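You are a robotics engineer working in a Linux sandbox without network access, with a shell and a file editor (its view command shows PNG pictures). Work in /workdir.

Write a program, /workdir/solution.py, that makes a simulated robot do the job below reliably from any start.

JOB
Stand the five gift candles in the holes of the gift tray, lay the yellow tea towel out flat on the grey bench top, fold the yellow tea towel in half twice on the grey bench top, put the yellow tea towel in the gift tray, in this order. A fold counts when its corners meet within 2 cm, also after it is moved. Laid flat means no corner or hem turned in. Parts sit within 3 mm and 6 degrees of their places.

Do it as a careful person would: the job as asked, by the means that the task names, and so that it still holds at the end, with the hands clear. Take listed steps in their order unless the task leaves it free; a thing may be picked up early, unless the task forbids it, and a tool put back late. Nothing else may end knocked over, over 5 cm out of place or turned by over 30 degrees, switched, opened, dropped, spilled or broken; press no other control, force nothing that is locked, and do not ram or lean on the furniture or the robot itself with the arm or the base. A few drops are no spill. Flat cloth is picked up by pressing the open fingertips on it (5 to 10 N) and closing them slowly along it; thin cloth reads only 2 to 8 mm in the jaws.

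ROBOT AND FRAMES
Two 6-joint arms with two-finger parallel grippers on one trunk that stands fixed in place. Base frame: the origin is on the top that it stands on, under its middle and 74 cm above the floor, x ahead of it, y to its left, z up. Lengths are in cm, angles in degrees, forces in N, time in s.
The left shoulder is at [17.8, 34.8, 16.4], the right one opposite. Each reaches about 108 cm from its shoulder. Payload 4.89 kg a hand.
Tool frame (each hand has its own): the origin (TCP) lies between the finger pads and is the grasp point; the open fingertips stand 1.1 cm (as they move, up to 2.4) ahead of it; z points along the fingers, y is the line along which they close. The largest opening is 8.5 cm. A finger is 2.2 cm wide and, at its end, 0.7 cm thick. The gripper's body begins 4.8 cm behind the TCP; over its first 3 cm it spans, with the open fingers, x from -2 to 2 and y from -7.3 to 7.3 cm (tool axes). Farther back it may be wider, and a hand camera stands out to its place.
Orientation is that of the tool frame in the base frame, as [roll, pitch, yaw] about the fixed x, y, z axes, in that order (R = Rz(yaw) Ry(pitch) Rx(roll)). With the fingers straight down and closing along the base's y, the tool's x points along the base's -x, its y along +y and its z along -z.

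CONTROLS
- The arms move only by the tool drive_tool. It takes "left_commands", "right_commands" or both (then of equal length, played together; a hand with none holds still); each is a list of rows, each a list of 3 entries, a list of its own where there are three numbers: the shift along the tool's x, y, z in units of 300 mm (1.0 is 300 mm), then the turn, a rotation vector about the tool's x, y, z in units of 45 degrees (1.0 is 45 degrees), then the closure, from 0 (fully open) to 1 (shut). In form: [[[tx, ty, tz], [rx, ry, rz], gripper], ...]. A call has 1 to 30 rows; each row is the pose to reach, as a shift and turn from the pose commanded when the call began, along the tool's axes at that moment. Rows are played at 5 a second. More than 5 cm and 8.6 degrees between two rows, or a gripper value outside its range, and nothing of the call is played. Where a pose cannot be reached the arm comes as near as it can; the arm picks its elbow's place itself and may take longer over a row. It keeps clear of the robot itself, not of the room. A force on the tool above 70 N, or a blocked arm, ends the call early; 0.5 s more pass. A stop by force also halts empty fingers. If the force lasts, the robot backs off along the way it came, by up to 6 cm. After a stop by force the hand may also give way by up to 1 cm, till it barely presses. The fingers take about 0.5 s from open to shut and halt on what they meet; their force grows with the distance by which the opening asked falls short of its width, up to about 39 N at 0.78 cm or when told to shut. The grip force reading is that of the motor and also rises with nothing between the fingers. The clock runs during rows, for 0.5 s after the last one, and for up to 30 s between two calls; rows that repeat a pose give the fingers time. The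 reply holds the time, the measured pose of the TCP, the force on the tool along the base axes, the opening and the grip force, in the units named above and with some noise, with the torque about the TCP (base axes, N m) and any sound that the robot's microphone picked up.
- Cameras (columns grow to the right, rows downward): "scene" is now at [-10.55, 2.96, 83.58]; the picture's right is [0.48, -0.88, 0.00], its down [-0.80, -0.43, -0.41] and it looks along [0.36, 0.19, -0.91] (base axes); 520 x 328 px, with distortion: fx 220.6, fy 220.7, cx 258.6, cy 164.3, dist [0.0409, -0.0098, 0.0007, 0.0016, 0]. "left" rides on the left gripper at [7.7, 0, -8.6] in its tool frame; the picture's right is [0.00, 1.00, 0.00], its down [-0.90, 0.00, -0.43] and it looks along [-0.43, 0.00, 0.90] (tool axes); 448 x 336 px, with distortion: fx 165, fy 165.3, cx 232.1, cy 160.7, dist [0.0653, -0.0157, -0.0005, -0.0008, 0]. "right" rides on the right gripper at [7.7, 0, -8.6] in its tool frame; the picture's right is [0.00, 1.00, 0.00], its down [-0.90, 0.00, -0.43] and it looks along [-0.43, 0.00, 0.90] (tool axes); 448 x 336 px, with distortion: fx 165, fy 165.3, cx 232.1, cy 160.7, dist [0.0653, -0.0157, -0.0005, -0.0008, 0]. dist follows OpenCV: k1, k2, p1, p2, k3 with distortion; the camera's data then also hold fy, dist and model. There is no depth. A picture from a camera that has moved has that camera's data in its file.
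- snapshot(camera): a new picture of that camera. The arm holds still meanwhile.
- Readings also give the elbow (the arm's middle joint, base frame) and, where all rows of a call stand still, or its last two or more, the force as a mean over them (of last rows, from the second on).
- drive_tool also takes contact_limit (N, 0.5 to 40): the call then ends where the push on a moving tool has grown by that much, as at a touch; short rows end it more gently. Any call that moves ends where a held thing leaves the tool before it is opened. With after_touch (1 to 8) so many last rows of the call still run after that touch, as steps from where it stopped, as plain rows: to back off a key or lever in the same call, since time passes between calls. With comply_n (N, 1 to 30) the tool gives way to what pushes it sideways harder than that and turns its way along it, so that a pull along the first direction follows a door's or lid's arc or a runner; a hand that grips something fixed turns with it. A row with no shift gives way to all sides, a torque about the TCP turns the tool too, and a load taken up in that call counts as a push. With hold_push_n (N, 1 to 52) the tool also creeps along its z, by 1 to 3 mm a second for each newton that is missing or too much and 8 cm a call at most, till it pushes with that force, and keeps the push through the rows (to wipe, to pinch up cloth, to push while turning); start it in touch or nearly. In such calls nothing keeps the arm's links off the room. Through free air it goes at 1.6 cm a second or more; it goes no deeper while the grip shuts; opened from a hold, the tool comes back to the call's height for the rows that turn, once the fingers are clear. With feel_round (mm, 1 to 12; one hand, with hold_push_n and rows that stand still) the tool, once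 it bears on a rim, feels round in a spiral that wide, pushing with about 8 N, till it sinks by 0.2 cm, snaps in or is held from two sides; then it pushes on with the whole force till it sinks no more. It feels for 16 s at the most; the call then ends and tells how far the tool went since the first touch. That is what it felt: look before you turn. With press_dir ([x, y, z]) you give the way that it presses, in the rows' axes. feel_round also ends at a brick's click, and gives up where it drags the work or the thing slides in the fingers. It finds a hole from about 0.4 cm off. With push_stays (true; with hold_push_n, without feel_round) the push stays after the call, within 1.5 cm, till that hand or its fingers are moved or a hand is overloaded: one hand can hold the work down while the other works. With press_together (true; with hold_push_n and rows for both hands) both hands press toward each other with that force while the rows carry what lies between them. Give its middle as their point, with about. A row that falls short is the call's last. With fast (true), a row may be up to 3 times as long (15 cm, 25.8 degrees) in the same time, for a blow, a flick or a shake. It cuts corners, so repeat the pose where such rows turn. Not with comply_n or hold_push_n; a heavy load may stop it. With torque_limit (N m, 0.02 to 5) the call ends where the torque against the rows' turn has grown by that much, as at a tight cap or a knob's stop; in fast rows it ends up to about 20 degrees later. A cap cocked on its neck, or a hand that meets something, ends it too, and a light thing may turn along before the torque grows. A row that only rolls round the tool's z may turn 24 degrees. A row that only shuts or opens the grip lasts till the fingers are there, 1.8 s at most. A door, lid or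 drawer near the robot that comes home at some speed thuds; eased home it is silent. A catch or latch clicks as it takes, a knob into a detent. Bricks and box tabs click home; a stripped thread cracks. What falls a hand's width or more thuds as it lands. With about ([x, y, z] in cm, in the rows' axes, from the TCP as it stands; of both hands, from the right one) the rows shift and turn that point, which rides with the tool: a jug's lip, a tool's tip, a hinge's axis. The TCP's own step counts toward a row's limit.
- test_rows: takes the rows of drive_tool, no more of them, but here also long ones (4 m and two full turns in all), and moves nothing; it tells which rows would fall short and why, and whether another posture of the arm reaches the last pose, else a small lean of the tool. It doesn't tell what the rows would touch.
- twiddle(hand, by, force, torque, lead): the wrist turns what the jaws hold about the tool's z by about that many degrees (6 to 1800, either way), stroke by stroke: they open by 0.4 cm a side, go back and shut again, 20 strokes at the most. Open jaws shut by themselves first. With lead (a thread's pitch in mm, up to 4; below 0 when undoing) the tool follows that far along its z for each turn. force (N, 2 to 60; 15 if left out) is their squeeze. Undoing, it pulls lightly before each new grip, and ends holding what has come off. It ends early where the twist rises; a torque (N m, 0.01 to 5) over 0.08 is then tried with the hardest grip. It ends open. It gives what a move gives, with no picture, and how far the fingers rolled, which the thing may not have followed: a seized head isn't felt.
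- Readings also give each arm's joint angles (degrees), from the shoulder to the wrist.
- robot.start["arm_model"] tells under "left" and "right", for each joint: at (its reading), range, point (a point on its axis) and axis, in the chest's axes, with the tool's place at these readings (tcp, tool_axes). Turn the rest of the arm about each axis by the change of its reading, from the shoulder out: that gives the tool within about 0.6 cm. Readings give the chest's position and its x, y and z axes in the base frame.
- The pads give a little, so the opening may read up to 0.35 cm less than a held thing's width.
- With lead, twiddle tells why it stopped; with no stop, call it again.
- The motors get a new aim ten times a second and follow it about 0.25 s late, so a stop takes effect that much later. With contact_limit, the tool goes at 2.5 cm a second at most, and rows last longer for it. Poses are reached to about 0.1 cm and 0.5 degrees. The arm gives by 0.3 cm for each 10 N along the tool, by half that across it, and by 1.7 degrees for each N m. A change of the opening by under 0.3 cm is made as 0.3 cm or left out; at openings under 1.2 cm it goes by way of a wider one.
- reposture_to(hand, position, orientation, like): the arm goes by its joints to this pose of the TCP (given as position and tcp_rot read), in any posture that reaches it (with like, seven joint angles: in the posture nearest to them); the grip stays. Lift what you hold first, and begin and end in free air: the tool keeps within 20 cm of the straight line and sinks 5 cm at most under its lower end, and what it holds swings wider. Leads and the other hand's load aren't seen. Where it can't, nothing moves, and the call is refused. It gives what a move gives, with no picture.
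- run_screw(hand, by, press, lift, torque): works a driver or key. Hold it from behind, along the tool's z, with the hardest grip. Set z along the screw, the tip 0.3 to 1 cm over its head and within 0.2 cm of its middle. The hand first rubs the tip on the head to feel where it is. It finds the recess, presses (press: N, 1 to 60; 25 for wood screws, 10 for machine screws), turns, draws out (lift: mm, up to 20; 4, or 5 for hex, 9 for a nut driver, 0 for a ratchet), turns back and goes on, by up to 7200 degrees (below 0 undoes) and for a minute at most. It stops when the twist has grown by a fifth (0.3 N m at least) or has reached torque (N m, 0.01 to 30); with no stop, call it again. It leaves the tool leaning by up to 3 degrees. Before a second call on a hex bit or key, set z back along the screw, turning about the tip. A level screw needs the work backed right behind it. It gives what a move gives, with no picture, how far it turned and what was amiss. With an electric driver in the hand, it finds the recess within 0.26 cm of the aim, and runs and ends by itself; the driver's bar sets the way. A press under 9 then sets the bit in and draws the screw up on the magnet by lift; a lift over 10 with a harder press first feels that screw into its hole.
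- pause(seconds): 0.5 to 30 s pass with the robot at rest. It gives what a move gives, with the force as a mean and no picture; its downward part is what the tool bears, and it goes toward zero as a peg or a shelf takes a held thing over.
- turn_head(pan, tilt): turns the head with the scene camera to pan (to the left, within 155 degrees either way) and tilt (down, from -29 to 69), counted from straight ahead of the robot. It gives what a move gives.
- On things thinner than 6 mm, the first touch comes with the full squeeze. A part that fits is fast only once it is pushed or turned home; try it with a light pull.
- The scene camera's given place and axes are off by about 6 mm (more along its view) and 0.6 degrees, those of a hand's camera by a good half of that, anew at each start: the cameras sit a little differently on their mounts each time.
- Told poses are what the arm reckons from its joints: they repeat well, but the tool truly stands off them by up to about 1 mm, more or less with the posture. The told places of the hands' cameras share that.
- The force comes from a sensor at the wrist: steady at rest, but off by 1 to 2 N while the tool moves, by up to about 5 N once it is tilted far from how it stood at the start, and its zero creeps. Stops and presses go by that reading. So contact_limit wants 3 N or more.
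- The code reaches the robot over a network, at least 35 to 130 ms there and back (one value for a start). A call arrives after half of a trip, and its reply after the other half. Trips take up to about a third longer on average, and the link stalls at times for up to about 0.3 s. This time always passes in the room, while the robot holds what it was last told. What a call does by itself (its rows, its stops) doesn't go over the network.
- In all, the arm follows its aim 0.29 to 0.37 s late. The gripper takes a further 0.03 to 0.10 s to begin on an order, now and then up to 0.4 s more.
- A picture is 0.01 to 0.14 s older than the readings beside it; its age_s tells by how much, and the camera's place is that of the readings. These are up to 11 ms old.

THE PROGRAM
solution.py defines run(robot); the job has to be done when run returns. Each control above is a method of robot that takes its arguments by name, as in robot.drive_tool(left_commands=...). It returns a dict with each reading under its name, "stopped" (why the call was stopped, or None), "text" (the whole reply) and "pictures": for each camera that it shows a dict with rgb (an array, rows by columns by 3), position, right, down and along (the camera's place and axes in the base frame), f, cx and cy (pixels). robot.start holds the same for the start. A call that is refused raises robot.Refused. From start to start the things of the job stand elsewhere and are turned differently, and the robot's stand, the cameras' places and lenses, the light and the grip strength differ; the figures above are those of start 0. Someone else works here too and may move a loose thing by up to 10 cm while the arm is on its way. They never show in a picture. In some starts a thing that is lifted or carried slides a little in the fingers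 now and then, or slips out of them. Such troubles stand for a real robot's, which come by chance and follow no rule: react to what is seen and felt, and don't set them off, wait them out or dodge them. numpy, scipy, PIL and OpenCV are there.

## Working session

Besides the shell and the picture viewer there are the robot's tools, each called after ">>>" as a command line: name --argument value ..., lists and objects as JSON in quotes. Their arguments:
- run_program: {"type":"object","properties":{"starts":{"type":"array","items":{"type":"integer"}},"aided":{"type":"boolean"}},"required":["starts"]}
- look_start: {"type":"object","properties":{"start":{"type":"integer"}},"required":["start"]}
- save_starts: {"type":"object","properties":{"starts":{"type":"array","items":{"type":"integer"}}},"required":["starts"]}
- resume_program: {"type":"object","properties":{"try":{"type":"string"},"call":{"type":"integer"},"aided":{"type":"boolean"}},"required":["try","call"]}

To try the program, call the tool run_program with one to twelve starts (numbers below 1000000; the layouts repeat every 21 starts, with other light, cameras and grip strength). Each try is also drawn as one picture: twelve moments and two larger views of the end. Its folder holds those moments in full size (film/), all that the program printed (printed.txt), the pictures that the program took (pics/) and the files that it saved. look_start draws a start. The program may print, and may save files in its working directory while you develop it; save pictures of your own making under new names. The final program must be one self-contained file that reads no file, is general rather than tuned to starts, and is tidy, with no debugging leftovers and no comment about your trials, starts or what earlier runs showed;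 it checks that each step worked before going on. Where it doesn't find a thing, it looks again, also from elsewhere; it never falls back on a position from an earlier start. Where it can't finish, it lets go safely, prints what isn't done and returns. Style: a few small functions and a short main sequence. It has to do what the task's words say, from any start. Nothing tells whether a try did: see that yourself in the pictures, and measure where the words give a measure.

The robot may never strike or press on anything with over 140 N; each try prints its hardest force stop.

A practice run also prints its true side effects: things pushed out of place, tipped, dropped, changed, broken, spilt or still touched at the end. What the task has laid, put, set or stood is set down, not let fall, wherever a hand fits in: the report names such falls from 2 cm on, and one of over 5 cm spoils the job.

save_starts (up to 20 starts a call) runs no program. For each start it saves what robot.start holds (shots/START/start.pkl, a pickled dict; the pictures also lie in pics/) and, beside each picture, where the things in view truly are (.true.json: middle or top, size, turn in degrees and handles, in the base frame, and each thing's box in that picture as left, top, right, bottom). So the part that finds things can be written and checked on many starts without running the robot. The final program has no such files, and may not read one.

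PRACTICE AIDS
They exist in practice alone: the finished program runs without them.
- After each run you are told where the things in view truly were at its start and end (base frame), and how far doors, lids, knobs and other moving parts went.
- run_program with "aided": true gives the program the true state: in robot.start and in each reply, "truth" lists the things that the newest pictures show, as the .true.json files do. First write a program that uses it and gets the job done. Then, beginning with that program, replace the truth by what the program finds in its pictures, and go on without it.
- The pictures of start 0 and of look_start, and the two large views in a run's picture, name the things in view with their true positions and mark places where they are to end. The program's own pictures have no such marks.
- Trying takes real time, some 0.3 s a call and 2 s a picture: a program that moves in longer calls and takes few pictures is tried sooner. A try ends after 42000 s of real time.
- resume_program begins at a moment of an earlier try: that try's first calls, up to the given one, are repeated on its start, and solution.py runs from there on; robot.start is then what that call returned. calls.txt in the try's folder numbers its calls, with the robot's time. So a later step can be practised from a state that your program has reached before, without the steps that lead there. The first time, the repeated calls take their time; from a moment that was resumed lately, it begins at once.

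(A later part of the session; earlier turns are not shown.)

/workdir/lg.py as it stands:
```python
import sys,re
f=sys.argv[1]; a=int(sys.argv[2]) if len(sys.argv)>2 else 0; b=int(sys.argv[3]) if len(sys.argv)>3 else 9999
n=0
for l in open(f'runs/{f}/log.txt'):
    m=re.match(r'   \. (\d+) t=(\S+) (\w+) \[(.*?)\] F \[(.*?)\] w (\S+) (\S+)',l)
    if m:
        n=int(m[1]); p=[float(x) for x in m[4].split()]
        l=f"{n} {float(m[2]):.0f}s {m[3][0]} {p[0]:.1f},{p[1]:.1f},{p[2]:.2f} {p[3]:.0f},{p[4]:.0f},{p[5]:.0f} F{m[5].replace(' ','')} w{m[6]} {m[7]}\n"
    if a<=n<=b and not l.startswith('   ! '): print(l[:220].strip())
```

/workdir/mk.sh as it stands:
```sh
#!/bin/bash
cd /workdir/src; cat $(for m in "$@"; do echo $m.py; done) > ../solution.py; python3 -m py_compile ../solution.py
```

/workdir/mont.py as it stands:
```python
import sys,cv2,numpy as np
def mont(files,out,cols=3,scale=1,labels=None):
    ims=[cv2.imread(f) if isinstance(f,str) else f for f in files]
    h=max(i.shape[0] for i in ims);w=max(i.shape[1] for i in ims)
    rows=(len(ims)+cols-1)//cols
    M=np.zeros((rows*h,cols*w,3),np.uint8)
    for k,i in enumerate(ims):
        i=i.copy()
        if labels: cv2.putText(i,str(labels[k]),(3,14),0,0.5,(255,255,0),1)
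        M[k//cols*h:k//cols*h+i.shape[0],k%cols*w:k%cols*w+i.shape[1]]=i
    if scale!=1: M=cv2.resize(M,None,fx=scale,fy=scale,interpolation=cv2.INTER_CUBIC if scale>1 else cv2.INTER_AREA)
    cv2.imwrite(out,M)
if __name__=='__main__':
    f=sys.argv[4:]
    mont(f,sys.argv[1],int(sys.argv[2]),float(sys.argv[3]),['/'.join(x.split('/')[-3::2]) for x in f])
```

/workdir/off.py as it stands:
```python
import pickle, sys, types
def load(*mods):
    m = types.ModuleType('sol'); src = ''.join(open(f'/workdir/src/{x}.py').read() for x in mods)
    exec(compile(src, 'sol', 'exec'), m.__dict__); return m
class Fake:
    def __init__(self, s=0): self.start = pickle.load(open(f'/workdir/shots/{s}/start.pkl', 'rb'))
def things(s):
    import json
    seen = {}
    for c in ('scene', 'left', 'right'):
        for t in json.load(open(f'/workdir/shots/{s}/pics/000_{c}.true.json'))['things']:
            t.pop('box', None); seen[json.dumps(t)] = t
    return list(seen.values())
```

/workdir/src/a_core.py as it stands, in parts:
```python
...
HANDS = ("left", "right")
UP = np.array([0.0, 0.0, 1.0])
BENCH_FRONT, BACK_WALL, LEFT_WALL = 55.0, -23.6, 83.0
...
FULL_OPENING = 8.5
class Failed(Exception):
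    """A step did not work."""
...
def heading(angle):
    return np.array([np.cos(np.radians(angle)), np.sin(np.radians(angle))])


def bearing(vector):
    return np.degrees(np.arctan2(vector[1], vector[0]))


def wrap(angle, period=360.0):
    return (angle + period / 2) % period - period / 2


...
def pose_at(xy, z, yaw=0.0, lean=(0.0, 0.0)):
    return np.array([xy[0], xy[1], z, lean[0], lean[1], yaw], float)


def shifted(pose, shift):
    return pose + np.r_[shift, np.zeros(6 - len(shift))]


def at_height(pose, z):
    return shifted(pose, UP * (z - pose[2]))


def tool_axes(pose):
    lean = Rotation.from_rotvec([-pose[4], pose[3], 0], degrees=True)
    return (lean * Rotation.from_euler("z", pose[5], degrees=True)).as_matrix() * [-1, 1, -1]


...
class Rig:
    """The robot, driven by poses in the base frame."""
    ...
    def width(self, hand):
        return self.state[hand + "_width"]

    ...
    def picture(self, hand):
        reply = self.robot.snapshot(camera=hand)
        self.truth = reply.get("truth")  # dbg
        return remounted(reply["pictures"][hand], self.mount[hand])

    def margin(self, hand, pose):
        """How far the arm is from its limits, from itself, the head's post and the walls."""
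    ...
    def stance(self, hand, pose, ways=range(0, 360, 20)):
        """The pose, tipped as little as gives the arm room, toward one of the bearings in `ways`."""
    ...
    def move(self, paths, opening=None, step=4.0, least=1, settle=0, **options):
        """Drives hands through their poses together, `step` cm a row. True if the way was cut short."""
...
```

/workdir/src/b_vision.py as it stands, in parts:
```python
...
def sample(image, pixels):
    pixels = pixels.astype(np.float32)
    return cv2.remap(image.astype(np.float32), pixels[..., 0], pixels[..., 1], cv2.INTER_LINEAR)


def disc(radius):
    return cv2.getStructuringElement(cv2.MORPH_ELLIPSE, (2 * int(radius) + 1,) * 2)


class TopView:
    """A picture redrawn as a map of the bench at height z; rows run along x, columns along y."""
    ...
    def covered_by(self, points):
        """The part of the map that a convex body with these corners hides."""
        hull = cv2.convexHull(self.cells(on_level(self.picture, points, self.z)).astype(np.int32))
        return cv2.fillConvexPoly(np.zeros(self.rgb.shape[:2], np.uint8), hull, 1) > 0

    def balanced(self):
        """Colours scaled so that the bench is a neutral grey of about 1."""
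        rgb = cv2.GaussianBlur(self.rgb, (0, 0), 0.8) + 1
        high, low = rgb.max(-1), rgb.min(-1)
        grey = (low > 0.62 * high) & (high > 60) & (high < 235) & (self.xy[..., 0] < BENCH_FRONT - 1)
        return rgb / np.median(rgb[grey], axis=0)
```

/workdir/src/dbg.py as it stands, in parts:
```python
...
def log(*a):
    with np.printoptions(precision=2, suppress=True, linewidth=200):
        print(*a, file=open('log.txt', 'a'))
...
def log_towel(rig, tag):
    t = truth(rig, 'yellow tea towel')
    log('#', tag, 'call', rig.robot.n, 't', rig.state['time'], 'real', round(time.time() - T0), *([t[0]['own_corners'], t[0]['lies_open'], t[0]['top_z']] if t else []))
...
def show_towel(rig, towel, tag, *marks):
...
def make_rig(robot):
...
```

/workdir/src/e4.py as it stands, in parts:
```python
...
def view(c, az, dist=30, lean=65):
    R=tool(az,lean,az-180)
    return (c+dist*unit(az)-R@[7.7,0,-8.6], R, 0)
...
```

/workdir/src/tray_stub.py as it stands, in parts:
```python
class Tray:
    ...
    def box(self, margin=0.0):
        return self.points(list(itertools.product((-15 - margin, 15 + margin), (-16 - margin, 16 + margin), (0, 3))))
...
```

>>> resume_program --try "012_start4" --call 42 --aided true

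```text
start 4: the program crashed; ended at 380 s after 139 calls; force stops 0; side effects: none; picture: runs/013_start4/film.png
truly, at the start (base frame, cm): gift tray middle [29.8, 16.3, 1.5], turned 108.0 degrees; gift candle middle [51.3, 45.2, 3.5], turned 55.0 degrees; gift candle middle [42.9, 42.2, 3.5], turned -175.0 degrees; gift candle middle [36.4, 41.1, 3.5], turned -144.0 degrees; gift candle middle [29.9, 46.4, 3.5], turned 134.0 degrees; gift candle middle [22.0, 44.2, 3.5], turned 89.0 degrees; yellow tea towel middle [30.9, -11.1, 2.0], its own corners [[19.2, -15.7, 0.1], [25.7, -9.3, 0.1], [27.1, -4.6, 0.1], [49.3, -16.7, 0.1]], 25% lying open; grey bench top top [15.7, -10.4, 0.0], turned -90.0 degrees; gift tray top [30.7, 13.6, 0.5], turned 108.0 degrees; tealight pack middle [49.2, -46.8, 1.0], turned 93.0 degrees; birthday candle pack middle [41.4, -46.8, 0.9], turned 93.0 degrees; matchbox middle [33.8, -46.8, 0.8], turned 93.0 degrees; candle board middle [35.6, 43.9, 0.5], turned 89.0 degrees
truly, at the end (base frame, cm): gift tray middle [29.5, 20.9, 1.5], turned 90.0 degrees; gift candle middle [51.3, 45.2, 3.5], turned 55.0 degrees; gift candle middle [42.9, 42.2, 3.5], turned -175.0 degrees; gift candle middle [36.4, 41.1, 3.5], turned -144.0 degrees; gift candle middle [29.9, 46.4, 3.5], turned 134.0 degrees; gift candle middle [22.0, 44.2, 3.5], turned 89.0 degrees; yellow tea towel middle [25.6, -28.6, 1.5], its own corners [[33.1, -37.0, 0.5], [18.4, -18.2, 1.3], [30.7, -33.4, 0.3], [26.6, -36.3, 0.3]], 23% lying open; grey bench top top [15.7, -10.4, 0.0], turned -90.0 degrees; gift tray top [29.5, 18.0, 0.5], turned 90.0 degrees; matchbox middle [33.8, -46.8, 0.8], turned 93.0 degrees; birthday candle pack middle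 [41.4, -46.8, 0.9], turned 93.0 degrees; tealight pack middle [49.2, -46.8, 1.0], turned 93.0 degrees; green mailer right inner wall middle [39.5, -58.6, 0.2], turned to 0.0 degrees (shut 90.0, open 0.0); green mailer right wall top middle [39.5, -62.1, 0.2], turned to 0.0 degrees (shut 90.0, open 0.0); green mailer right outer wall middle [39.5, -65.7, 0.2], turned to -0.0 degrees (shut 90.0, open 0.0); green mailer right back ear middle [30.5, -66.7, 0.2], turned to 0.0 degrees (shut 90.0, open 0.0)
truly, parts that move: green mailer right inner wall turns from 90 (shut) to 0 (open) degrees: 0 at the start, 0 to 0 on the way, 0 at the end; green mailer right wall top turns from 90 (shut) to 0 (open) degrees: 0 at the start, 0 to 0 on the way, 0 at the end; green mailer right front ear turns from 90 (shut) to 0 (open) degrees: -0 at the start, -0 to -0 on the way, -0 at the end; green mailer right outer wall turns from 90 (shut) to 0 (open) degrees: -0 at the start, -0 to -0 on the way, -0 at the end; green mailer right back ear turns from 90 (shut) to 0 (open) degrees: 0 at the start, 0 to 0 on the way, 0 at the end; green mailer right lid wing turns from 90 (shut) to 0 (open) degrees: 0 at the start, 0 to 0 on the way, 0 at the end
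Traceback (most recent call last):
  File "solution.py", line 528, in run
    pull_in(rig, towel)
    ~~~~~~~^^^^^^^^^^^^
  File "solution.py", line 471, in pull_in
    end = rig.stance("right", pose_at(near + (6, 0) + way, 2), [0])
  File "solution.py", line 149, in stance
    raise Failed(f"the {hand} hand can't reach {pose[:3].round()}")
<run_path>.Failed: the right hand can't reach [ 11. -27.   2.]
```

```bash
cd /workdir; cat > sv.py <<'E'
import sys,glob
from mont import mont
f=[x for r in sys.argv[3:] for x in sorted(glob.glob(f'runs/{r}' if r.endswith('png') else f'runs/{r}/d0*.png'))]
mont(f,'v/a.png',int(sys.argv[1]),float(sys.argv[2]),[x.split('start')[1][:-4] for x in f])
E
grep -v "^   \. \|^   ! \|area" runs/013_start4/log.txt | cut -c1-150; python3 sv.py 5 0.85 013_start4; python3 lg.py 013_start4 2 16 | grep -v "^pinch\|^#"
```

```text
===== hem
pinch left [54.72 -0.3 ] -94 3.6 -> 0.24
pinch right [ 52.68 -31.6 ] 86 3.6 -> 0.24
span 31.450311246581293
# stretched call 15 t 124.0 real 321 [[39.9, -33.0, 50.5], [40.1, 1.8, 50.5], [39.5, 1.5, 4.4], [38.2, -31.1, 5.3]] 0.04 52.2
# laid call 18 t 134.1 real 362 [[20.1, -32.9, 1.1], [21.2, 1.7, 0.6], [56.7, -0.2, -10.7], [56.0, -33.5, -8.6]] 0.76 2.8
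# survey call 24 t 145.9 real 381 [[13.2, -32.7, 1.0], [16.2, 1.3, 1.0], [57.1, -2.8, -8.8], [55.7, -35.9, -4.9]] 0.87 1.2
# survey call 32 t 161.4 real 404 [[8.7, -33.0, 0.9], [11.4, 1.4, 1.0], [57.7, -2.0, -3.6], [56.5, -35.1, -1.3]] 0.98 1.0
===== side
pinch left [57.2  -1.98] -2 3.6 -> 0.19
pinch right [ 56.   -35.08] -2 3.6 -> 0.29
span 27.540518565716358
# stretched call 47 t 190.7 real 504 [[34.8, -30.9, 5.6], [41.8, 2.7, 7.2], [43.5, 0.1, 49.7], [42.8, -30.5, 53.0]] 0.13 54.2
# laid call 50 t 200.9 real 549 [[55.2, -31.6, -8.5], [56.4, 2.8, -7.0], [24.6, -0.6, 1.6], [23.5, -30.3, 3.1]] 0.73 4.1
# survey call 56 t 211.7 real 571 [[55.9, -34.2, -6.9], [56.2, 0.1, -4.7], [23.2, -2.4, 0.5], [23.7, -34.2, 0.3]] 0.79 2.0
# survey call 64 t 228.0 real 600 [[55.0, -35.3, 0.1], [54.3, -0.9, 0.1], [15.6, -2.5, 0.4], [15.2, -33.8, 0.2]] 0.9 1.9
===== diag
pinch left [54.3 -0.9] -44 4.3 -> 0.24
pinch right [ 55.  -35.3] 46 4.3 -> 0.19
span 29.29016507053073
# stretched call 79 t 257.9 real 695 [[40.1, -30.5, 50.6], [40.3, -0.5, 50.9], [38.1, 1.2, 4.9], [37.6, -31.3, 5.9]] 0.11 52.4
# laid call 82 t 267.9 real 732 [[20.5, -30.8, 0.8], [21.2, -0.8, 1.3], [55.2, 1.3, -8.5], [54.9, -31.1, -8.2]] 0.75 2.7
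# survey call 88 t 279.9 real 760 [[14.1, -19.6, 0.3], [27.9, 8.6, 6.5], [56.7, 0.5, -7.1], [55.2, -32.1, 0.1]] 0.78 6.5
# survey call 96 t 295.7 real 790 [[10.1, -20.3, 0.3], [25.7, 4.5, 4.9], [57.9, -0.2, -4.5], [51.8, -32.2, 0.1]] 0.84 4.9
===== hem
pinch left [57.66 -1.48] -101 3.6 -> 0.0
pinch right [ 52.04 -30.92] 79 3.6 -> 0.19
FAILED the towel slipped out
# survey call 113 t 335.1 real 892 [[48.2, -34.7, 0.3], [35.2, -16.9, 1.1], [44.1, -30.7, 0.6], [40.7, -34.5, 1.0]] 0.21 7.2
# survey call 121 t 351.9 real 945 [[31.5, -35.8, 0.8], [20.2, -17.2, 1.4], [27.8, -31.6, 0.6], [24.3, -34.4, 0.3]] 0.22 6.5
===== side
pinch left [ 27.42 -31.93] 41 3.6 -> 0.31
   !! right hand out of reach, approached as far as the arm can: row 8 (row 8: the arm would meet the other arm; short by 3.6 cm and 4.0 degrees)
   !! right hand out of reach, approached as far as the arm can: row 1 (row 1: the arm would meet the other arm; short by 0.4 cm and 0.0 degrees)
   !! right hand out of reach, approached as far as the arm can: row 1 (row 1: the arm would meet the other arm; short by 0.4 cm and 0.0 degrees)
   !! right hand out of reach, approached as far as the arm can: row 1 (row 1: the arm would meet the robot's body; short by 0.0 cm and 0.0 degrees)
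   !! right hand out of reach, approached as far as the arm can: row 1 (row 1: the arm would meet the robot's body; short by 0.2 cm and 0.0 degrees)
pinch right [ 31.12 -36.13] 41 3.6 -> 0.0
   !! left hand out of reach, approached as far as the arm can: row 1 (row 1: the arm would meet the other arm; short by 2.2 cm and 3.0 degrees)
FAILED the towel slipped out
   !! left hand out of reach, approached as far as the arm can: row 1 (row 1: the arm would meet the other arm; short by 1.4 cm and 0.0 degrees)
# survey call 139 t 380.1 real 1053 [[33.1, -37.0, 0.5], [18.4, -18.2, 1.3], [30.7, -33.4, 0.3], [26.6, -36.3, 0.3]] 0.23 5.1
2 98s l 53.4,-0.2,4.11 -0,-0,-94 F-0.4,0.0,0.5 w4.61 0.1
3 100s l 53.5,-0.2,2.41 0,-0,-94 F-0.2,0.6,1.5 w4.61 0.4
4 101s l 53.5,-0.3,2.38 0,-0,-94 F-0.4,1.2,6.6 w4.63 1.2
5 105s l 51.3,-0.1,2.63 -0,0,-94 F1.6,-0.9,6.4 w0.24 29.2
6 106s l 51.2,-0.1,2.91 0,0,-94 F-0.1,0.4,-0.1 w0.24 28.8
7 110s r 51.4,-31.5,3.99 0,0,86 F0.0,-0.3,0.1 w4.61 0.0
8 112s r 51.4,-31.5,2.32 0,0,86 F-0.2,-0.2,2.2 w4.61 0.4
9 113s r 51.4,-31.5,2.30 0,0,86 F-0.7,-0.4,5.7 w4.63 1.7
10 117s r 49.3,-31.3,2.56 -0,0,86 F2.0,-1.0,7.3 w0.24 28.6
11 118s r 49.1,-31.3,2.87 -0,0,86 F0.2,-0.1,-0.2 w0.24 28.7
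12 122s l 40.0,-0.3,52.98 0,0,-94 F-0.1,0.4,-0.7 w0.24 28.5
12 122s r 39.9,-30.7,53.04 -0,0,86 F0.1,-0.7,-0.5 w0.24 28.4
13 124s l 40.0,0.8,53.09 0,0,-94 F0.0,-1.6,-0.3 w0.24 29.2
13 124s r 39.9,-31.7,52.98 -0,-0,86 F0.2,1.4,-0.2 w0.24 28.4
span 31.450311246581293
16 131s l 45.8,0.5,14.99 -0,-0,-94 F0.3,-0.4,-0.4 w0.24 29.0
16 131s r 45.7,-31.3,14.97 -0,0,86 F0.3,-0.2,-0.5 w0.24 28.7
```

View /workdir/v/a.png

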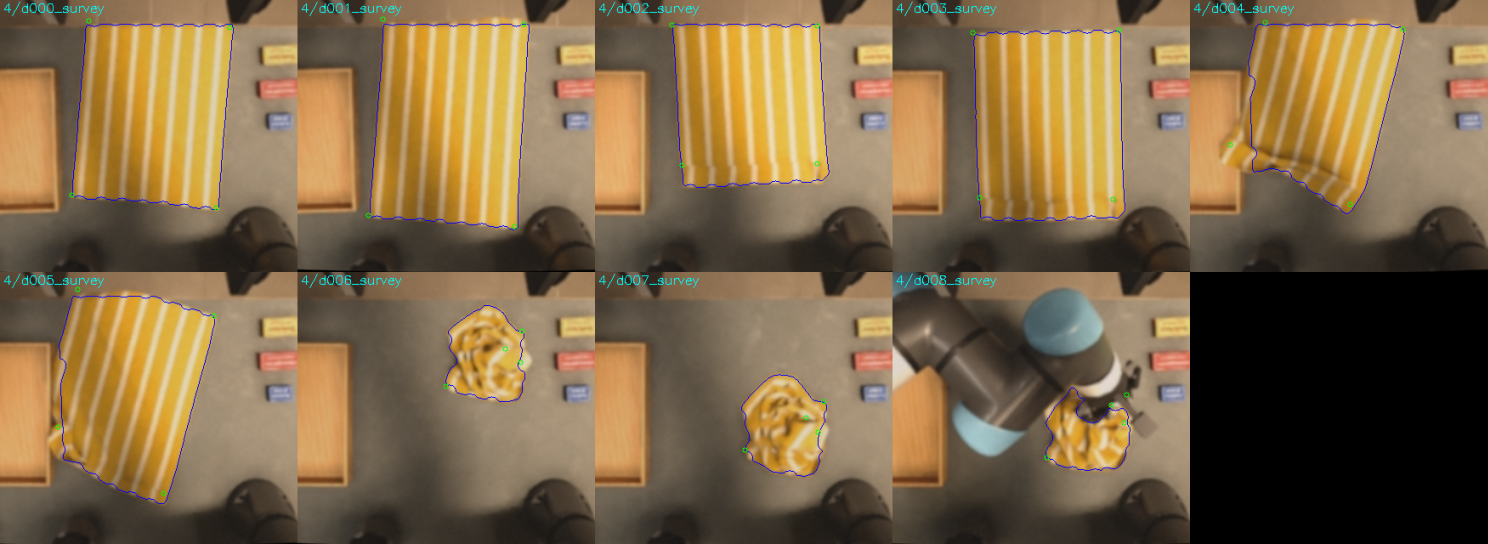

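```bash
cd /workdir; python3 lg.py 013_start4 17 31 | cut -c1-150; python3 lg.py 013_start4 57 62;  python3 lg.py 013_start4 83 86; wc -l runs/013_start4/calls.txt; grep -n snapshot runs/013_start4/calls.txt | head -12 | paste - - - -
```

```text
17 134s l 21.1,0.5,3.09 -0,-0,-94 F-0.2,-0.6,0.3 w0.24 29.6
17 134s r 21.0,-31.3,3.30 19,7,86 F0.0,1.1,0.5 w0.24 28.2
# laid call 18 t 134.1 real 362 [[20.1, -32.9, 1.1], [21.2, 1.7, 0.6], [56.7, -0.2, -10.7], [56.0, -33.5, -8.6]] 0.76 2.8
19 136s l 20.4,0.5,2.89 -0,-0,-94 F-0.2,0.0,-0.3 w1.51 0.1
19 136s r 20.3,-31.3,2.91 19,7,86 F0.8,0.8,2.6 w1.49 0.5
20 138s l 16.9,0.5,2.86 -0,-0,-94 F0.3,0.2,-0.1 w1.51 0.1
20 138s r 16.9,-31.3,2.97 20,17,86 F1.6,0.8,6.7 w1.49 0.0
21 139s l 16.9,0.5,10.97 -0,-0,-94 F0.0,-0.1,-0.4 w1.51 0.1
21 139s r 16.8,-31.3,10.78 30,20,86 F-0.7,1.1,-0.3 w1.49 0.0
22 143s l 46.0,24.0,21.94 0,0,-0 F-0.5,0.2,0.1 w1.51 0.0
23 146s r 50.3,-15.6,43.03 25,0,-0 F-0.6,0.5,-0.1 w8.52 0.1
# survey call 24 t 145.9 real 381 [[13.2, -32.7, 1.0], [16.2, 1.3, 1.0], [57.1, -2.8, -8.8], [55.7, -35.9, -4.9]] 0.87 1.2
area 1456
25 150s r 20.4,-16.8,3.99 10,-0,-0 F0.6,0.2,0.3 w7.13 0.1
26 152s r 20.5,-17.0,1.91 10,0,0 F0.4,0.7,3.6 w6.96 0.8
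27 153s r 20.5,-17.0,1.92 10,0,0 F0.4,0.7,3.5 w6.96 0.4
28 155s r 12.6,-17.0,1.95 10,0,0 F1.2,0.1,0.5 w6.91 0.1
29 157s r 13.6,-17.0,8.05 25,13,0 F-0.4,0.9,-0.2 w6.91 0.1
30 158s l 46.0,24.0,22.06 0,0,-0 F-0.1,0.0,-0.3 w1.51 0.0
31 161s r 50.2,-15.5,43.00 25,0,0 F-0.3,0.5,0.1 w8.52 0.0
# survey call 32 t 161.4 real 404 [[8.7, -33.0, 0.9], [11.4, 1.4, 1.0], [57.7, -2.0, -3.6], [56.5, -35.1, -1.3]] 0.98 1.0
area 1613
===== side
57 215s r 24.6,-17.5,4.02 20,-0,0 F-0.2,0.3,0.5 w6.96 0.1
58 218s r 24.7,-17.4,2.03 20,-0,0 F-0.2,-0.1,2.0 w6.96 0.2
59 219s r 24.6,-17.4,1.99 20,-0,0 F0.3,0.1,3.5 w7.01 1.1
60 222s r 11.8,-17.4,2.50 20,0,0 F0.5,0.2,0.8 w6.96 0.1
61 223s r 12.8,-17.4,8.54 27,6,0 F-0.7,0.6,0.4 w6.96 0.0
62 225s l 46.0,24.0,21.95 0,0,-0 F-0.7,-0.3,0.0 w3.65 0.1
83 270s l 20.2,-0.7,2.81 0,-0,-44 F0.0,0.2,0.1 w1.49 0.0
83 270s r 20.4,-30.3,2.84 15,13,46 F0.8,0.4,1.8 w1.51 0.0
84 272s l 16.7,-0.6,2.84 -0,-0,-44 F0.5,-0.1,-0.2 w1.49 0.0
84 272s r 16.8,-30.3,2.85 23,19,46 F0.7,0.6,0.3 w1.51 0.1
85 274s l 16.7,-0.6,10.97 -0,-0,-44 F-0.1,0.3,-1.1 w1.49 0.1
85 274s r 16.8,-30.3,10.95 33,19,46 F-0.6,1.1,-0.2 w1.51 0.2
86 277s l 46.0,24.1,22.07 0,-0,0 F-0.2,0.1,0.4 w1.49 0.0
181 runs/013_start4/calls.txt
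10:10 19.0 s snapshot	13:13 23.9 s snapshot	26:26 57.5 s snapshot	27:27 57.6 s snapshot
30:30 67.6 s snapshot	35:35 76.6 s snapshot	43:43 94.0 s snapshot	56:56 124.2 s snapshot
57:57 124.3 s snapshot	60:60 134.2 s snapshot	66:66 146.1 s snapshot	74:74 161.6 s snapshot
```

```bash
cd /workdir && cp src/e_towel.py src/old_towel.py && cat > src/e_towel.py <<'E'


# ---------------------------------------------------------------- seeing the towel

TOWEL_LENGTH, TOWEL_WIDTH, TOWEL_THICKNESS = 48.5, 34.3, 0.16
LANE = -15.7                    # y of the middle of the strip of bench between the tray and the right arm
PINCH_DEPTH, PINCH_INSET = 3.6, 1.3     # how far from the held edge, and from the side, a corner is held
SIDE = {"left": 1, "right": -1}


class Towel:
    """The towel's outline in one picture."""

    def __init__(self, picture, tray, z=0.2):
        self.view = view = TopView(picture, z)
        red, green, blue = np.moveaxis(view.balanced(), -1, 0)
        self.yellowness = (green - blue) / (green + 0.03)
        yellow = (self.yellowness > 0.26) & (green > 0.55 * red) & (green < 1.1 * red)
        yellow &= ~view.covered_by(tray.box(0.5)) & (view.xy[..., 0] < BENCH_FRONT + 1.5)
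        yellow = cv2.morphologyEx(yellow.astype(np.uint8), cv2.MORPH_OPEN, disc(1))
        labels, count = ndimage.label(cv2.morphologyEx(yellow, cv2.MORPH_CLOSE, disc(1.4 * view.SCALE)))
        sizes = ndimage.sum(self.yellowness > 0.4, labels, range(1, count + 1))
        if count == 0 or sizes.max() < 5 * view.SCALE ** 2:
            raise Failed("the towel is not in view")
        self.mask = ndimage.binary_fill_holes(labels == 1 + sizes.argmax())
        self.area, self.middle = self.mask.sum() / view.SCALE ** 2, view.xy[self.mask].mean(0)
        cells = cv2.findContours(self.mask.astype(np.uint8), cv2.RETR_EXTERNAL, cv2.CHAIN_APPROX_NONE)[0][0][:, 0]
        self.outline = view.xy[cells[:, 1], cells[:, 0]]
        self.yaw = wrap(cv2.minAreaRect(self.outline.astype(np.float32))[2], 90)

    def tip(self, toward):
        """The point of the outline that lies farthest toward a bearing."""
        return self.outline[np.argmax(self.outline @ heading(toward))]

    def corner(self, toward):
        """The square corner that points toward a bearing."""
        near = self.outline[norm(self.outline - self.tip(toward), axis=1) < 3]
        return sum(np.max(near @ heading(a)) * heading(a) for a in (toward - 45, toward + 45))

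    def covers(self, xy):
        return sample(self.mask, self.view.cells(xy)[None, None]).item() > 0.5

    def edge_from(self, toward, sense):
        """Points of the outline with their outward bearings, going round from a tip; sense 1 is clockwise."""
        start = np.argmax(self.outline @ heading(toward))
        points = self.outline[(start - sense * np.arange(len(self.outline) // 2)) % len(self.outline)]
        return [(a, bearing(b - a) + 90 * sense) for a, b in zip(points[5::3], points[30::3])]


def park(rig, *hands):
    places = {"left": (46, 24), "right": (46, -52)}
    rig.move({hand: [rig.stance(hand, at_height(rig.pose(hand), max(rig.pose(hand)[2], 14))),
                     pose_at(places[hand], 22)] for hand in hands})


def look_down(rig, hand, xy, height):
    """A picture with the hand's camera straight above xy."""
    rig.move({hand: rig.stance(hand, pose_at(np.add(xy, (3.3, 0)), height - 11, 0, (25, 0)))}, FULL_OPENING)
    return rig.picture(hand)


def survey_towel(rig, tray):
    park(rig, "left")
    towel = Towel(look_down(rig, "right", (49, LANE), 54), tray)
    show_towel(rig, towel, "survey")  # dbg
    return towel


# ---------------------------------------------------------------- handling cloth

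def skimming(pose, opening, gap):
    """The pose raised or lowered so that its lowest fingertip is `gap` above the bench."""
    rise = abs(tool_axes(pose)[2])
    return at_height(pose, gap + rise @ [1.1, opening / 2 + 0.7, 2.4 - 1.3 * (opening / FULL_OPENING) ** 2.6])


def press_on(rig, hand, pose, force):
    """Sets the fingertips down on what lies under them."""
    above = skimming(pose, rig.opening[hand], 1.5)
    rig.move({hand: above}, step=2)
    rig.move({hand: shifted(above, -2.5 * UP)}, step=0.4, contact_limit=4)
    rig.move({hand: rig.pose(hand)}, least=2, hold_push_n=force)


def pinch_pose(rig, hand, tray, towel, toward):
    """The first pose along the edge from a tip with one finger on the cloth and the other free beside it."""
    for place, outward in towel.edge_from(toward, SIDE[hand]):
        inner, outer = place - PINCH_DEPTH * heading(outward), place + heading(outward)
        if towel.covers(inner) and inner[0] < BENCH_FRONT - 2.5 and min(map(tray.distance, (inner, outer))) > 2:
            yaw = wrap(outward, 360 if abs(wrap(outward)) < 115 else 180) - 90 * SIDE[hand]
            for lean in (0, 15, -15, 30, -30):
                pose = pose_at((inner + outer) / 2, 2.5, yaw, lean * heading(yaw))
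                if rig.margin(hand, pose) > 0.5:
                    return pose, inner - outer
    raise Failed(f"the {hand} hand can't get at the towel's edge")


def pinch_tip(rig, hand, tray, towel, toward):
    """Holds the cloth down with one finger and scoops its edge up with the other."""
    pose, stroke = pinch_pose(rig, hand, tray, towel, toward)
    rig.move({hand: rig.stance(hand, at_height(pose, 11))}, norm(stroke))
    near = Towel(rig.picture(hand), tray)
    closer, stroke = pinch_pose(rig, hand, tray, near, toward)
    show_towel(rig, near, "near", pose[:2], closer[:2])  # dbg
    if norm((closer - pose)[:2]) > 3:
        raise Failed("the towel is not where it was")
    press_on(rig, hand, closer, 7)
    rig.move({hand: shifted(rig.pose(hand), stroke / 2)}, 0, least=14, settle=2, hold_push_n=7)
    log("pinch", hand, rig.pose(hand), "->", rig.width(hand))  # dbg
    carry(rig, {hand: shifted(rig.pose(hand), 0.6 * UP)})


def carry(rig, paths, step=2.5, **options):
    rig.move(paths, step=step, **options)
    if min(map(rig.width, paths)) < 0.08:
        raise Failed("the towel is not in the fingers")


def span_of(rig):
    return norm((rig.pose("left") - rig.pose("right"))[:3])


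def abreast(rig, span, *steps):
    """Paths of both hands side by side, `span` apart; a step is (xy between them, z, bearing they face)."""
    paths = {hand: [] for hand in HANDS}
    for hand, (xy, z, ahead) in itertools.product(HANDS, steps):
        place = xy + SIDE[hand] * span / 2 * heading(ahead + 90)
        paths[hand].append(rig.stance(hand, pose_at(place, z, ahead - 90 * SIDE[hand])))
    return paths


def put_down(rig, outward, top):
    """Lowers the held edge to the height `top`, opens and brushes it out flat toward a bearing."""
    held = {hand: rig.pose(hand) for hand in HANDS}
    for opening, way, gap in ((0, 0, 0.3), (4.4, 2.2, 0.3), (4.4, 5.5, 0.3), (5.5, 5.5, 8)):
        poses = {hand: rig.stance(hand, at_height(shifted(pose, way * heading(outward)), top + gap + 2.4))
                 for hand, pose in held.items()}
        rig.move({hand: skimming(pose, opening, top + gap) for hand, pose in poses.items()}, opening, least=4)
        rig.picture("left"); log_towel(rig, "put_down")  # dbg


def take_edge(rig, tray, towel, left, right):
    pinch_tip(rig, "right", tray, towel, right)
    pinch_tip(rig, "left", tray, towel, left)


# ---------------------------------------------------------------- spreading the towel

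def lay_out(rig):
    """Stretches the towel between the hands, lets it hang and draws it onto the bench over the front edge."""
    carry(rig, abreast(rig, span_of(rig) - 1, ((42, LANE), 20, 0), ((40, LANE), 53, 0)), step=3)
    carry(rig, abreast(rig, 58, ((40, LANE), 53, 0)), step=0.5, contact_limit=3.5)
    span = span_of(rig) - 1
    log("span", span); rig.picture("left"); log_towel(rig, "stretched")  # dbg
    y, end = max(LANE, span / 2 - 39), np.interp(span, (34, 44), (21, 26))
    carry(rig, abreast(rig, span, *(((x, y), z, 0) for x, z in ((62, 53), (62, 22), (48, 16), (32, 10)))))
    carry(rig, abreast(rig, min(span, 36), ((end + 4, LANE), 9, 0), ((end, LANE), 4, 0)))
    put_down(rig, 180, TOWEL_THICKNESS)


def pull_in(rig, towel):
    """Slides the towel away from the bench's front edge."""
    middle = towel.outline[abs(towel.outline[:, 1] - towel.middle[1]) < 1]
    way = np.array([max(5.5 - towel.tip(180)[0], -15), 0])
    end = rig.stance("right", pose_at(middle[middle[:, 0].argmin()] + (6, 0) + way, 2), [0])
    rig.move({"right": rig.stance("right", at_height(shifted(end, -way), 11))}, 6)
    press_on(rig, "right", shifted(end, -way), 9)
    rig.move({"right": shifted(rig.pose("right"), way)}, step=0.55, hold_push_n=9)
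    rig.move({"right": rig.stance("right", shifted(rig.pose("right"), (1, 0, 6)))})


# ---------------------------------------------------------------- folding the towel

def fold(rig, tray, towel, ahead, length, layers, pull=0.0):
    """Lays the edge that faces `ahead` on the opposite one, after drawing the towel that way by `pull`."""
    take_edge(rig, tray, towel, ahead + 45, ahead - 45)
    span, forward = span_of(rig), heading(ahead)
    start = (rig.pose("left") + rig.pose("right"))[:2] / 2 + pull * forward
    way = length - 2 * PINCH_DEPTH
    arc = ((0, 4.5), (0.5 * way, 3 + 0.42 * way), (way - 6, 8))
    carry(rig, abreast(rig, span, *((start - back * forward, z, ahead) for back, z in arc)), step=1.5)
    goals = {}
    for hand in HANDS:
        near = Towel(rig.picture(hand), tray)
        corner = near.corner(ahead + 135 * SIDE[hand])
        show_towel(rig, near, "under", corner)  # dbg
        goals[hand] = corner + PINCH_DEPTH * forward - PINCH_INSET * SIDE[hand] * heading(ahead + 90)
    if abs(norm(goals["left"] - goals["right"]) - span) > 3:
        raise Failed("the lower corners are not where they should be")
    carry(rig, {hand: rig.stance(hand, pose_at(xy, 4, rig.pose(hand)[5])) for hand, xy in goals.items()}, step=1)
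    put_down(rig, ahead + 180, layers * TOWEL_THICKNESS)


def put_in_tray(rig, tray, towel):
    ahead, into = towel.yaw + 90, wrap(tray.yaw - 45, 180) + 45
    take_edge(rig, tray, towel, ahead + 45, ahead - 45)
    start, floor = (rig.pose("left") + rig.pose("right"))[:2] / 2, tray.points([-2.9, 0, 0])[:2]
    lift = [(start - back * heading(ahead), z, ahead) for back, z in ((3, 10), (10, 17), (10, 25))]
    lower = [(floor + on * heading(into), z, into) for on, z in ((-8, 25), (-8, 17.5), (-3, 15), (2, 10), (5, 5))]
    carry(rig, abreast(rig, span_of(rig), *lift, *lower), step=1.5)
    put_down(rig, into, 0.5 + 4 * TOWEL_THICKNESS)
E
cat > src/x3.py <<'E'
def run(robot):
    rig = make_rig(robot); tray = Tray((29.7, 19.4), 92)
    try:
        towel = survey_towel(rig, tray)
        pull_in(rig, towel)
        towel = survey_towel(rig, tray)
        fold(rig, tray, towel, towel.yaw, TOWEL_LENGTH, 2, 51 - towel.middle[0])
        towel = survey_towel(rig, tray)
        fold(rig, tray, towel, towel.yaw - 90, TOWEL_WIDTH, 4, max(0, towel.tip(90)[1] + 1))
        towel = survey_towel(rig, tray)
        put_in_tray(rig, tray, towel)
        towel = survey_towel(rig, tray)
    except Failed as e:
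        log('FAILED', e); rig.picture('right'); log_towel(rig, 'end')
E
./mk.sh a_core dbg b_vision tray_stub e_towel x3; python3 - <<'E'
from off import *
import sys; sys.path.insert(0,'src'); import cam, numpy as np
S=load('a_core','dbg','b_vision','tray_stub','e_towel'); rig=S.Rig(Fake(0)); tray=S.Tray((29.7,19.4),92)
import glob
for f in sorted(glob.glob('runs/013_start4/pics/*_right.png'))[:6]:
    t=S.Towel(cam.load(f),tray); print(f,round(t.area),round(t.yaw))
    for h,a in (('left',45),('right',-45),('left',-45),('right',-135),('left',135),('right',45)):
        try: p,s=S.pinch_pose(rig,h,tray,t,a+t.yaw); print('  ',h,a,t.corner(a+t.yaw).round(1),p.round(1),s.round(1))
        except S.Failed as e: print(e)
    break
E
```

```text
runs/013_start4/pics/057_right.png 1579 -4
   left 45 [55.   0.7] [ 52.9  -0.9   2.5   0.   -0.  -87.7] [-4.6 -0.2]
   right -45 [ 52.4 -33.3] [ 51.1 -32.1   2.5   0.    0.   85.4] [-4.6  0.4]
   left -45 [ 52.4 -33.3] [  50.9  -31.9    2.5   -0.     0.  -184.6] [0.4 4.6]
   right -135 [  6.5 -30.3] [ 20.3 -29.7   2.5  29.9  -2.4  -4.6] [0.4 4.6]
   left 135 [7.1 1.4] [10.4 -0.3  2.5 30.   0.   0. ] [ 0.  -4.6]
   right 45 [55.   0.7] [ 52.1  -0.5   2.5  -0.    0.  175.4] [-0.4 -4.6]
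```

```bash
cd /workdir && ls && ls src runs && cat mk.sh && cat src/a_core.py
```

```text
__pycache__
lg.py
mk.sh
mont.py
off.py
pics
runs
shots
solution.py
src
start0
sv.py
t1.py
t_seg.py
tab.py
v
runs:
002_start1
004_start9
005_start9
006_start9
007_start0
007_start12
007_start14
008_start1
008_start14
008_start17
008_start20
009_start0
009_start11
009_start20
009_start4
010_start0
010_start11
010_start20
010_start4
011_start0
012_start0
012_start1
012_start11
012_start17
012_start20
012_start4
013_start4

src:
a_core.py
b_vision.py
cam.py
dbg.py
e1.py
e2.py
e3.py
e4.py
e5.py
e_towel.py
kin.py
kin0.py
lib0.py
old_towel.py
tray_stub.py
x1.py
x2.py
x3.py
#!/bin/bash
cd /workdir/src; cat $(for m in "$@"; do echo $m.py; done) > ../solution.py; python3 -m py_compile ../solution.py
"""Stands five candles in the gift tray, then spreads and folds the tea towel and lays it in the tray.

Lengths are in cm, angles in degrees. A hand's pose is [x, y, z, lean_x, lean_y, yaw]: the fingers
point down and are turned by yaw, then the wrist is tipped toward (lean_x, lean_y).
"""
import itertools

import cv2
import numpy as np
from numpy.linalg import norm
from scipy import ndimage, optimize
from scipy.spatial.transform import Rotation

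HANDS = ("left", "right")
UP = np.array([0.0, 0.0, 1.0])
BENCH_FRONT, BACK_WALL, LEFT_WALL = 55.0, -23.6, 83.0
CAMERA_ON_TOOL = np.array([7.7, 0.0, -8.6])
FULL_OPENING = 8.5


class Failed(Exception):
    """A step did not work."""


# ---------------------------------------------------------------- geometry

def heading(angle):
    return np.array([np.cos(np.radians(angle)), np.sin(np.radians(angle))])


def bearing(vector):
    return np.degrees(np.arctan2(vector[1], vector[0]))


def wrap(angle, period=360.0):
    return (angle + period / 2) % period - period / 2


def unit(vector):
    return vector / np.maximum(norm(vector, axis=-1, keepdims=True), 1e-9)


def pose_at(xy, z, yaw=0.0, lean=(0.0, 0.0)):
    return np.array([xy[0], xy[1], z, lean[0], lean[1], yaw], float)


def shifted(pose, shift):
    return pose + np.r_[shift, np.zeros(6 - len(shift))]


def at_height(pose, z):
    return shifted(pose, UP * (z - pose[2]))


def tool_axes(pose):
    lean = Rotation.from_rotvec([-pose[4], pose[3], 0], degrees=True)
    return (lean * Rotation.from_euler("z", pose[5], degrees=True)).as_matrix() * [-1, 1, -1]


def pose_from(position, axes, near_yaw=0.0):
    back = -axes[:, 2]
    pose = pose_at(position, position[2], 0, unit(back[:2]) * bearing([back[2], norm(back[:2])]))
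    turned = tool_axes(pose).T @ axes[:, 0]
    pose[5] = near_yaw + wrap(-bearing(turned) - near_yaw)
    return pose


def segment_distance(points, a, b):
    along = np.clip((points - a) @ (b - a) / ((b - a) @ (b - a)), 0, 1)
    return norm(points - a - along[..., None] * (b - a), axis=-1)


# ---------------------------------------------------------------- the robot

def rows_from(start, poses, openings):
    axes = tool_axes(start)
    return [[(axes.T @ (pose - start)[:3] / 30).tolist(),
             (Rotation.from_matrix(axes.T @ tool_axes(pose)).as_rotvec(degrees=True) / 45).tolist(),
             float(np.clip(1 - opening / FULL_OPENING, 0, 1))] for pose, opening in zip(poses, openings)]


class Rig:
    """The robot, driven by poses in the base frame."""

    def __init__(self, robot):
        self.robot, self.state = robot, robot.start
        self.yaw = dict.fromkeys(HANDS, 0.0)
        self.opening = {hand: min(self.width(hand), FULL_OPENING) for hand in HANDS}
        self.mount = {camera: np.zeros(6) for camera in HANDS}
        self.base = {hand: np.add(robot.start["arm_model"][hand]["point"][0], robot.start["chest position"])
                     for hand in HANDS}

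    def pose(self, hand):
        axes = Rotation.from_euler("xyz", self.state[hand + "_tcp_rot"], degrees=True).as_matrix()
        return pose_from(self.state[hand + "_position"], axes, self.yaw[hand])

    def width(self, hand):
        return self.state[hand + "_width"]

    def force(self, hand):
        return np.array(self.state[hand + "_wrist_force"])

    def pause(self, seconds):
        self.state = self.robot.pause(seconds=seconds)

    def picture(self, hand):
        reply = self.robot.snapshot(camera=hand)
        self.truth = reply.get("truth")  # dbg
        return remounted(reply["pictures"][hand], self.mount[hand])

    def margin(self, hand, pose):
        """How far the arm is from its limits, from itself, the head's post and the walls."""
        mirror = np.array([1, -1 if hand == "left" else 1, 1])
        base, tcp = self.base[hand] * mirror, pose[:3] * mirror
        x, y, z = tool_axes(pose).T * mirror
        wrist = tcp - 24.2 * z
        radius = norm((wrist - base)[:2])
        if radius < 15:
            return radius - 35
        out = np.r_[heading(bearing(wrist - base) - np.degrees(np.arcsin(13.4 / radius))), 0]
        side = np.array([-out[1], out[0], 0])
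        link = unit(np.cross(z, side))
        forearm_end = wrist - 10 * link - 12.7 * side
        ahead, above = (forearm_end - base) @ out, (forearm_end - base)[2]
        reach = np.hypot(ahead, above)
        if not 13 < reach < 80:
            return min(reach - 13, 80 - reach) - 1
        shoulder = np.arctan2(ahead, above) - np.arccos((42.5 ** 2 + reach ** 2 - 39.2 ** 2) / (85 * reach))
        elbow = base + 42.5 * (np.sin(shoulder) * out + np.cos(shoulder) * UP)
        roll = bearing([-link @ x, np.cross(-link, x) @ z])
        parts = np.array([wrist - 11 * link, wrist, tcp - 12 * z, tcp - 5 * z + 3 * y, tcp - 5 * z - 3 * y,
                          tcp + z, tcp + 7.7 * x - 9.6 * z])
        radii = np.array([5.5, 5.0, 4.5, 3.0, 3.0, 3.0, 3.0])
        bodies = [(base * [1, 1, 0], base, 8.8), (base, base + 14 * side, 7.5),
                  (base + 13.8 * side, elbow + 13.8 * side, 6.5), (0 * UP, 85 * UP, 4.6)]
        gaps = [np.min(segment_distance(parts, a, b) - radii) - size for a, b, size in bodies]
        walls = [min(elbow[0], (elbow + 19.5 * side)[0]) - 7.5 - BACK_WALL,
                 LEFT_WALL - 9 - max((np.array([forearm_end, wrist, parts[-1]]) * mirror)[:, 1])]
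        limits = [80 - reach, reach - 13, (170 - abs(roll)) / 5, (0.96 - abs(z @ side)) * 50]
        return min(gaps + walls + limits)

    def stance(self, hand, pose, ways=range(0, 360, 20)):
        """The pose, tipped as little as gives the arm room, toward one of the bearings in `ways`."""
        for lean in (0, 10, 20, 30, 40, 50):
            options = [shifted(pose, np.r_[0, 0, 0, lean * heading(way)]) for way in (ways if lean else [0])]
            best = max(options, key=lambda option: self.margin(hand, option))
            if self.margin(hand, best) > 0.5:
                return best
        raise Failed(f"the {hand} hand can't reach {pose[:3].round()}")

    def route(self, hands, a, b, depth=3):
        """Poses of the hands that lead from a to b, tipped on the way where an arm would lack room."""
        between = np.linspace(a, b, 9)
        room = np.array([[self.margin(hand, pose) for hand, pose in zip(hands, poses)] for poses in between])
        lack = (np.minimum(room[[0, -1]].min(0) - 0.5, 0) - room).max(1)
        if depth == 0 or lack.max() <= 0:
            return [b]
        via = np.array([self.stance(hand, pose) for hand, pose in zip(hands, between[lack.argmax()])])
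        return self.route(hands, a, via, depth - 1) + self.route(hands, via, b, depth - 1)

    def move(self, paths, opening=None, step=4.0, least=1, settle=0, **options):
        """Drives hands through their poses together, `step` cm a row. True if the way was cut short."""
        hands = list(paths)
        points = [np.array([self.pose(hand) for hand in hands])]
        opened_by = 0
        for goal in np.stack([np.atleast_2d(path) for path in paths.values()], 1):
            for corner in self.route(hands, points[-1], goal):
                way = corner - points[-1]
                turn = norm(way[:, 3:5], axis=1) + abs(way[:, 5])
                count = max(least, norm(way[:, :3], axis=1).max() / step, turn.max() / 8.3)
                points.extend(np.linspace(points[-1], corner, int(np.ceil(count)) + 1)[1:])
            opened_by = opened_by or len(points) - 1
        points = np.array(points + points[-1:] * settle)
        check_path(self, paths, points)  # dbg
        openings = [np.interp(range(len(points)), [0, opened_by], [now, now if opening is None else opening])
                    for now in map(self.opening.get, hands)]
        for first in range(1, len(points), 30):
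            commands, part = {}, slice(first, first + 30)
            for k, hand in enumerate(hands):
                commands[hand + "_commands"] = rows_from(points[first - 1, k], points[part, k], openings[k][part])
                self.yaw[hand], self.opening[hand] = points[part, k, 5].mean(), openings[k][part][-1]
            self.state = self.robot.drive_tool(**commands, **options)
            log_move(self, paths)  # dbg
            if self.state["stopped"]:
                return True
        return False

    def grip(self, hands, opening):
        self.move({hand: self.pose(hand) for hand in hands}, opening)
```

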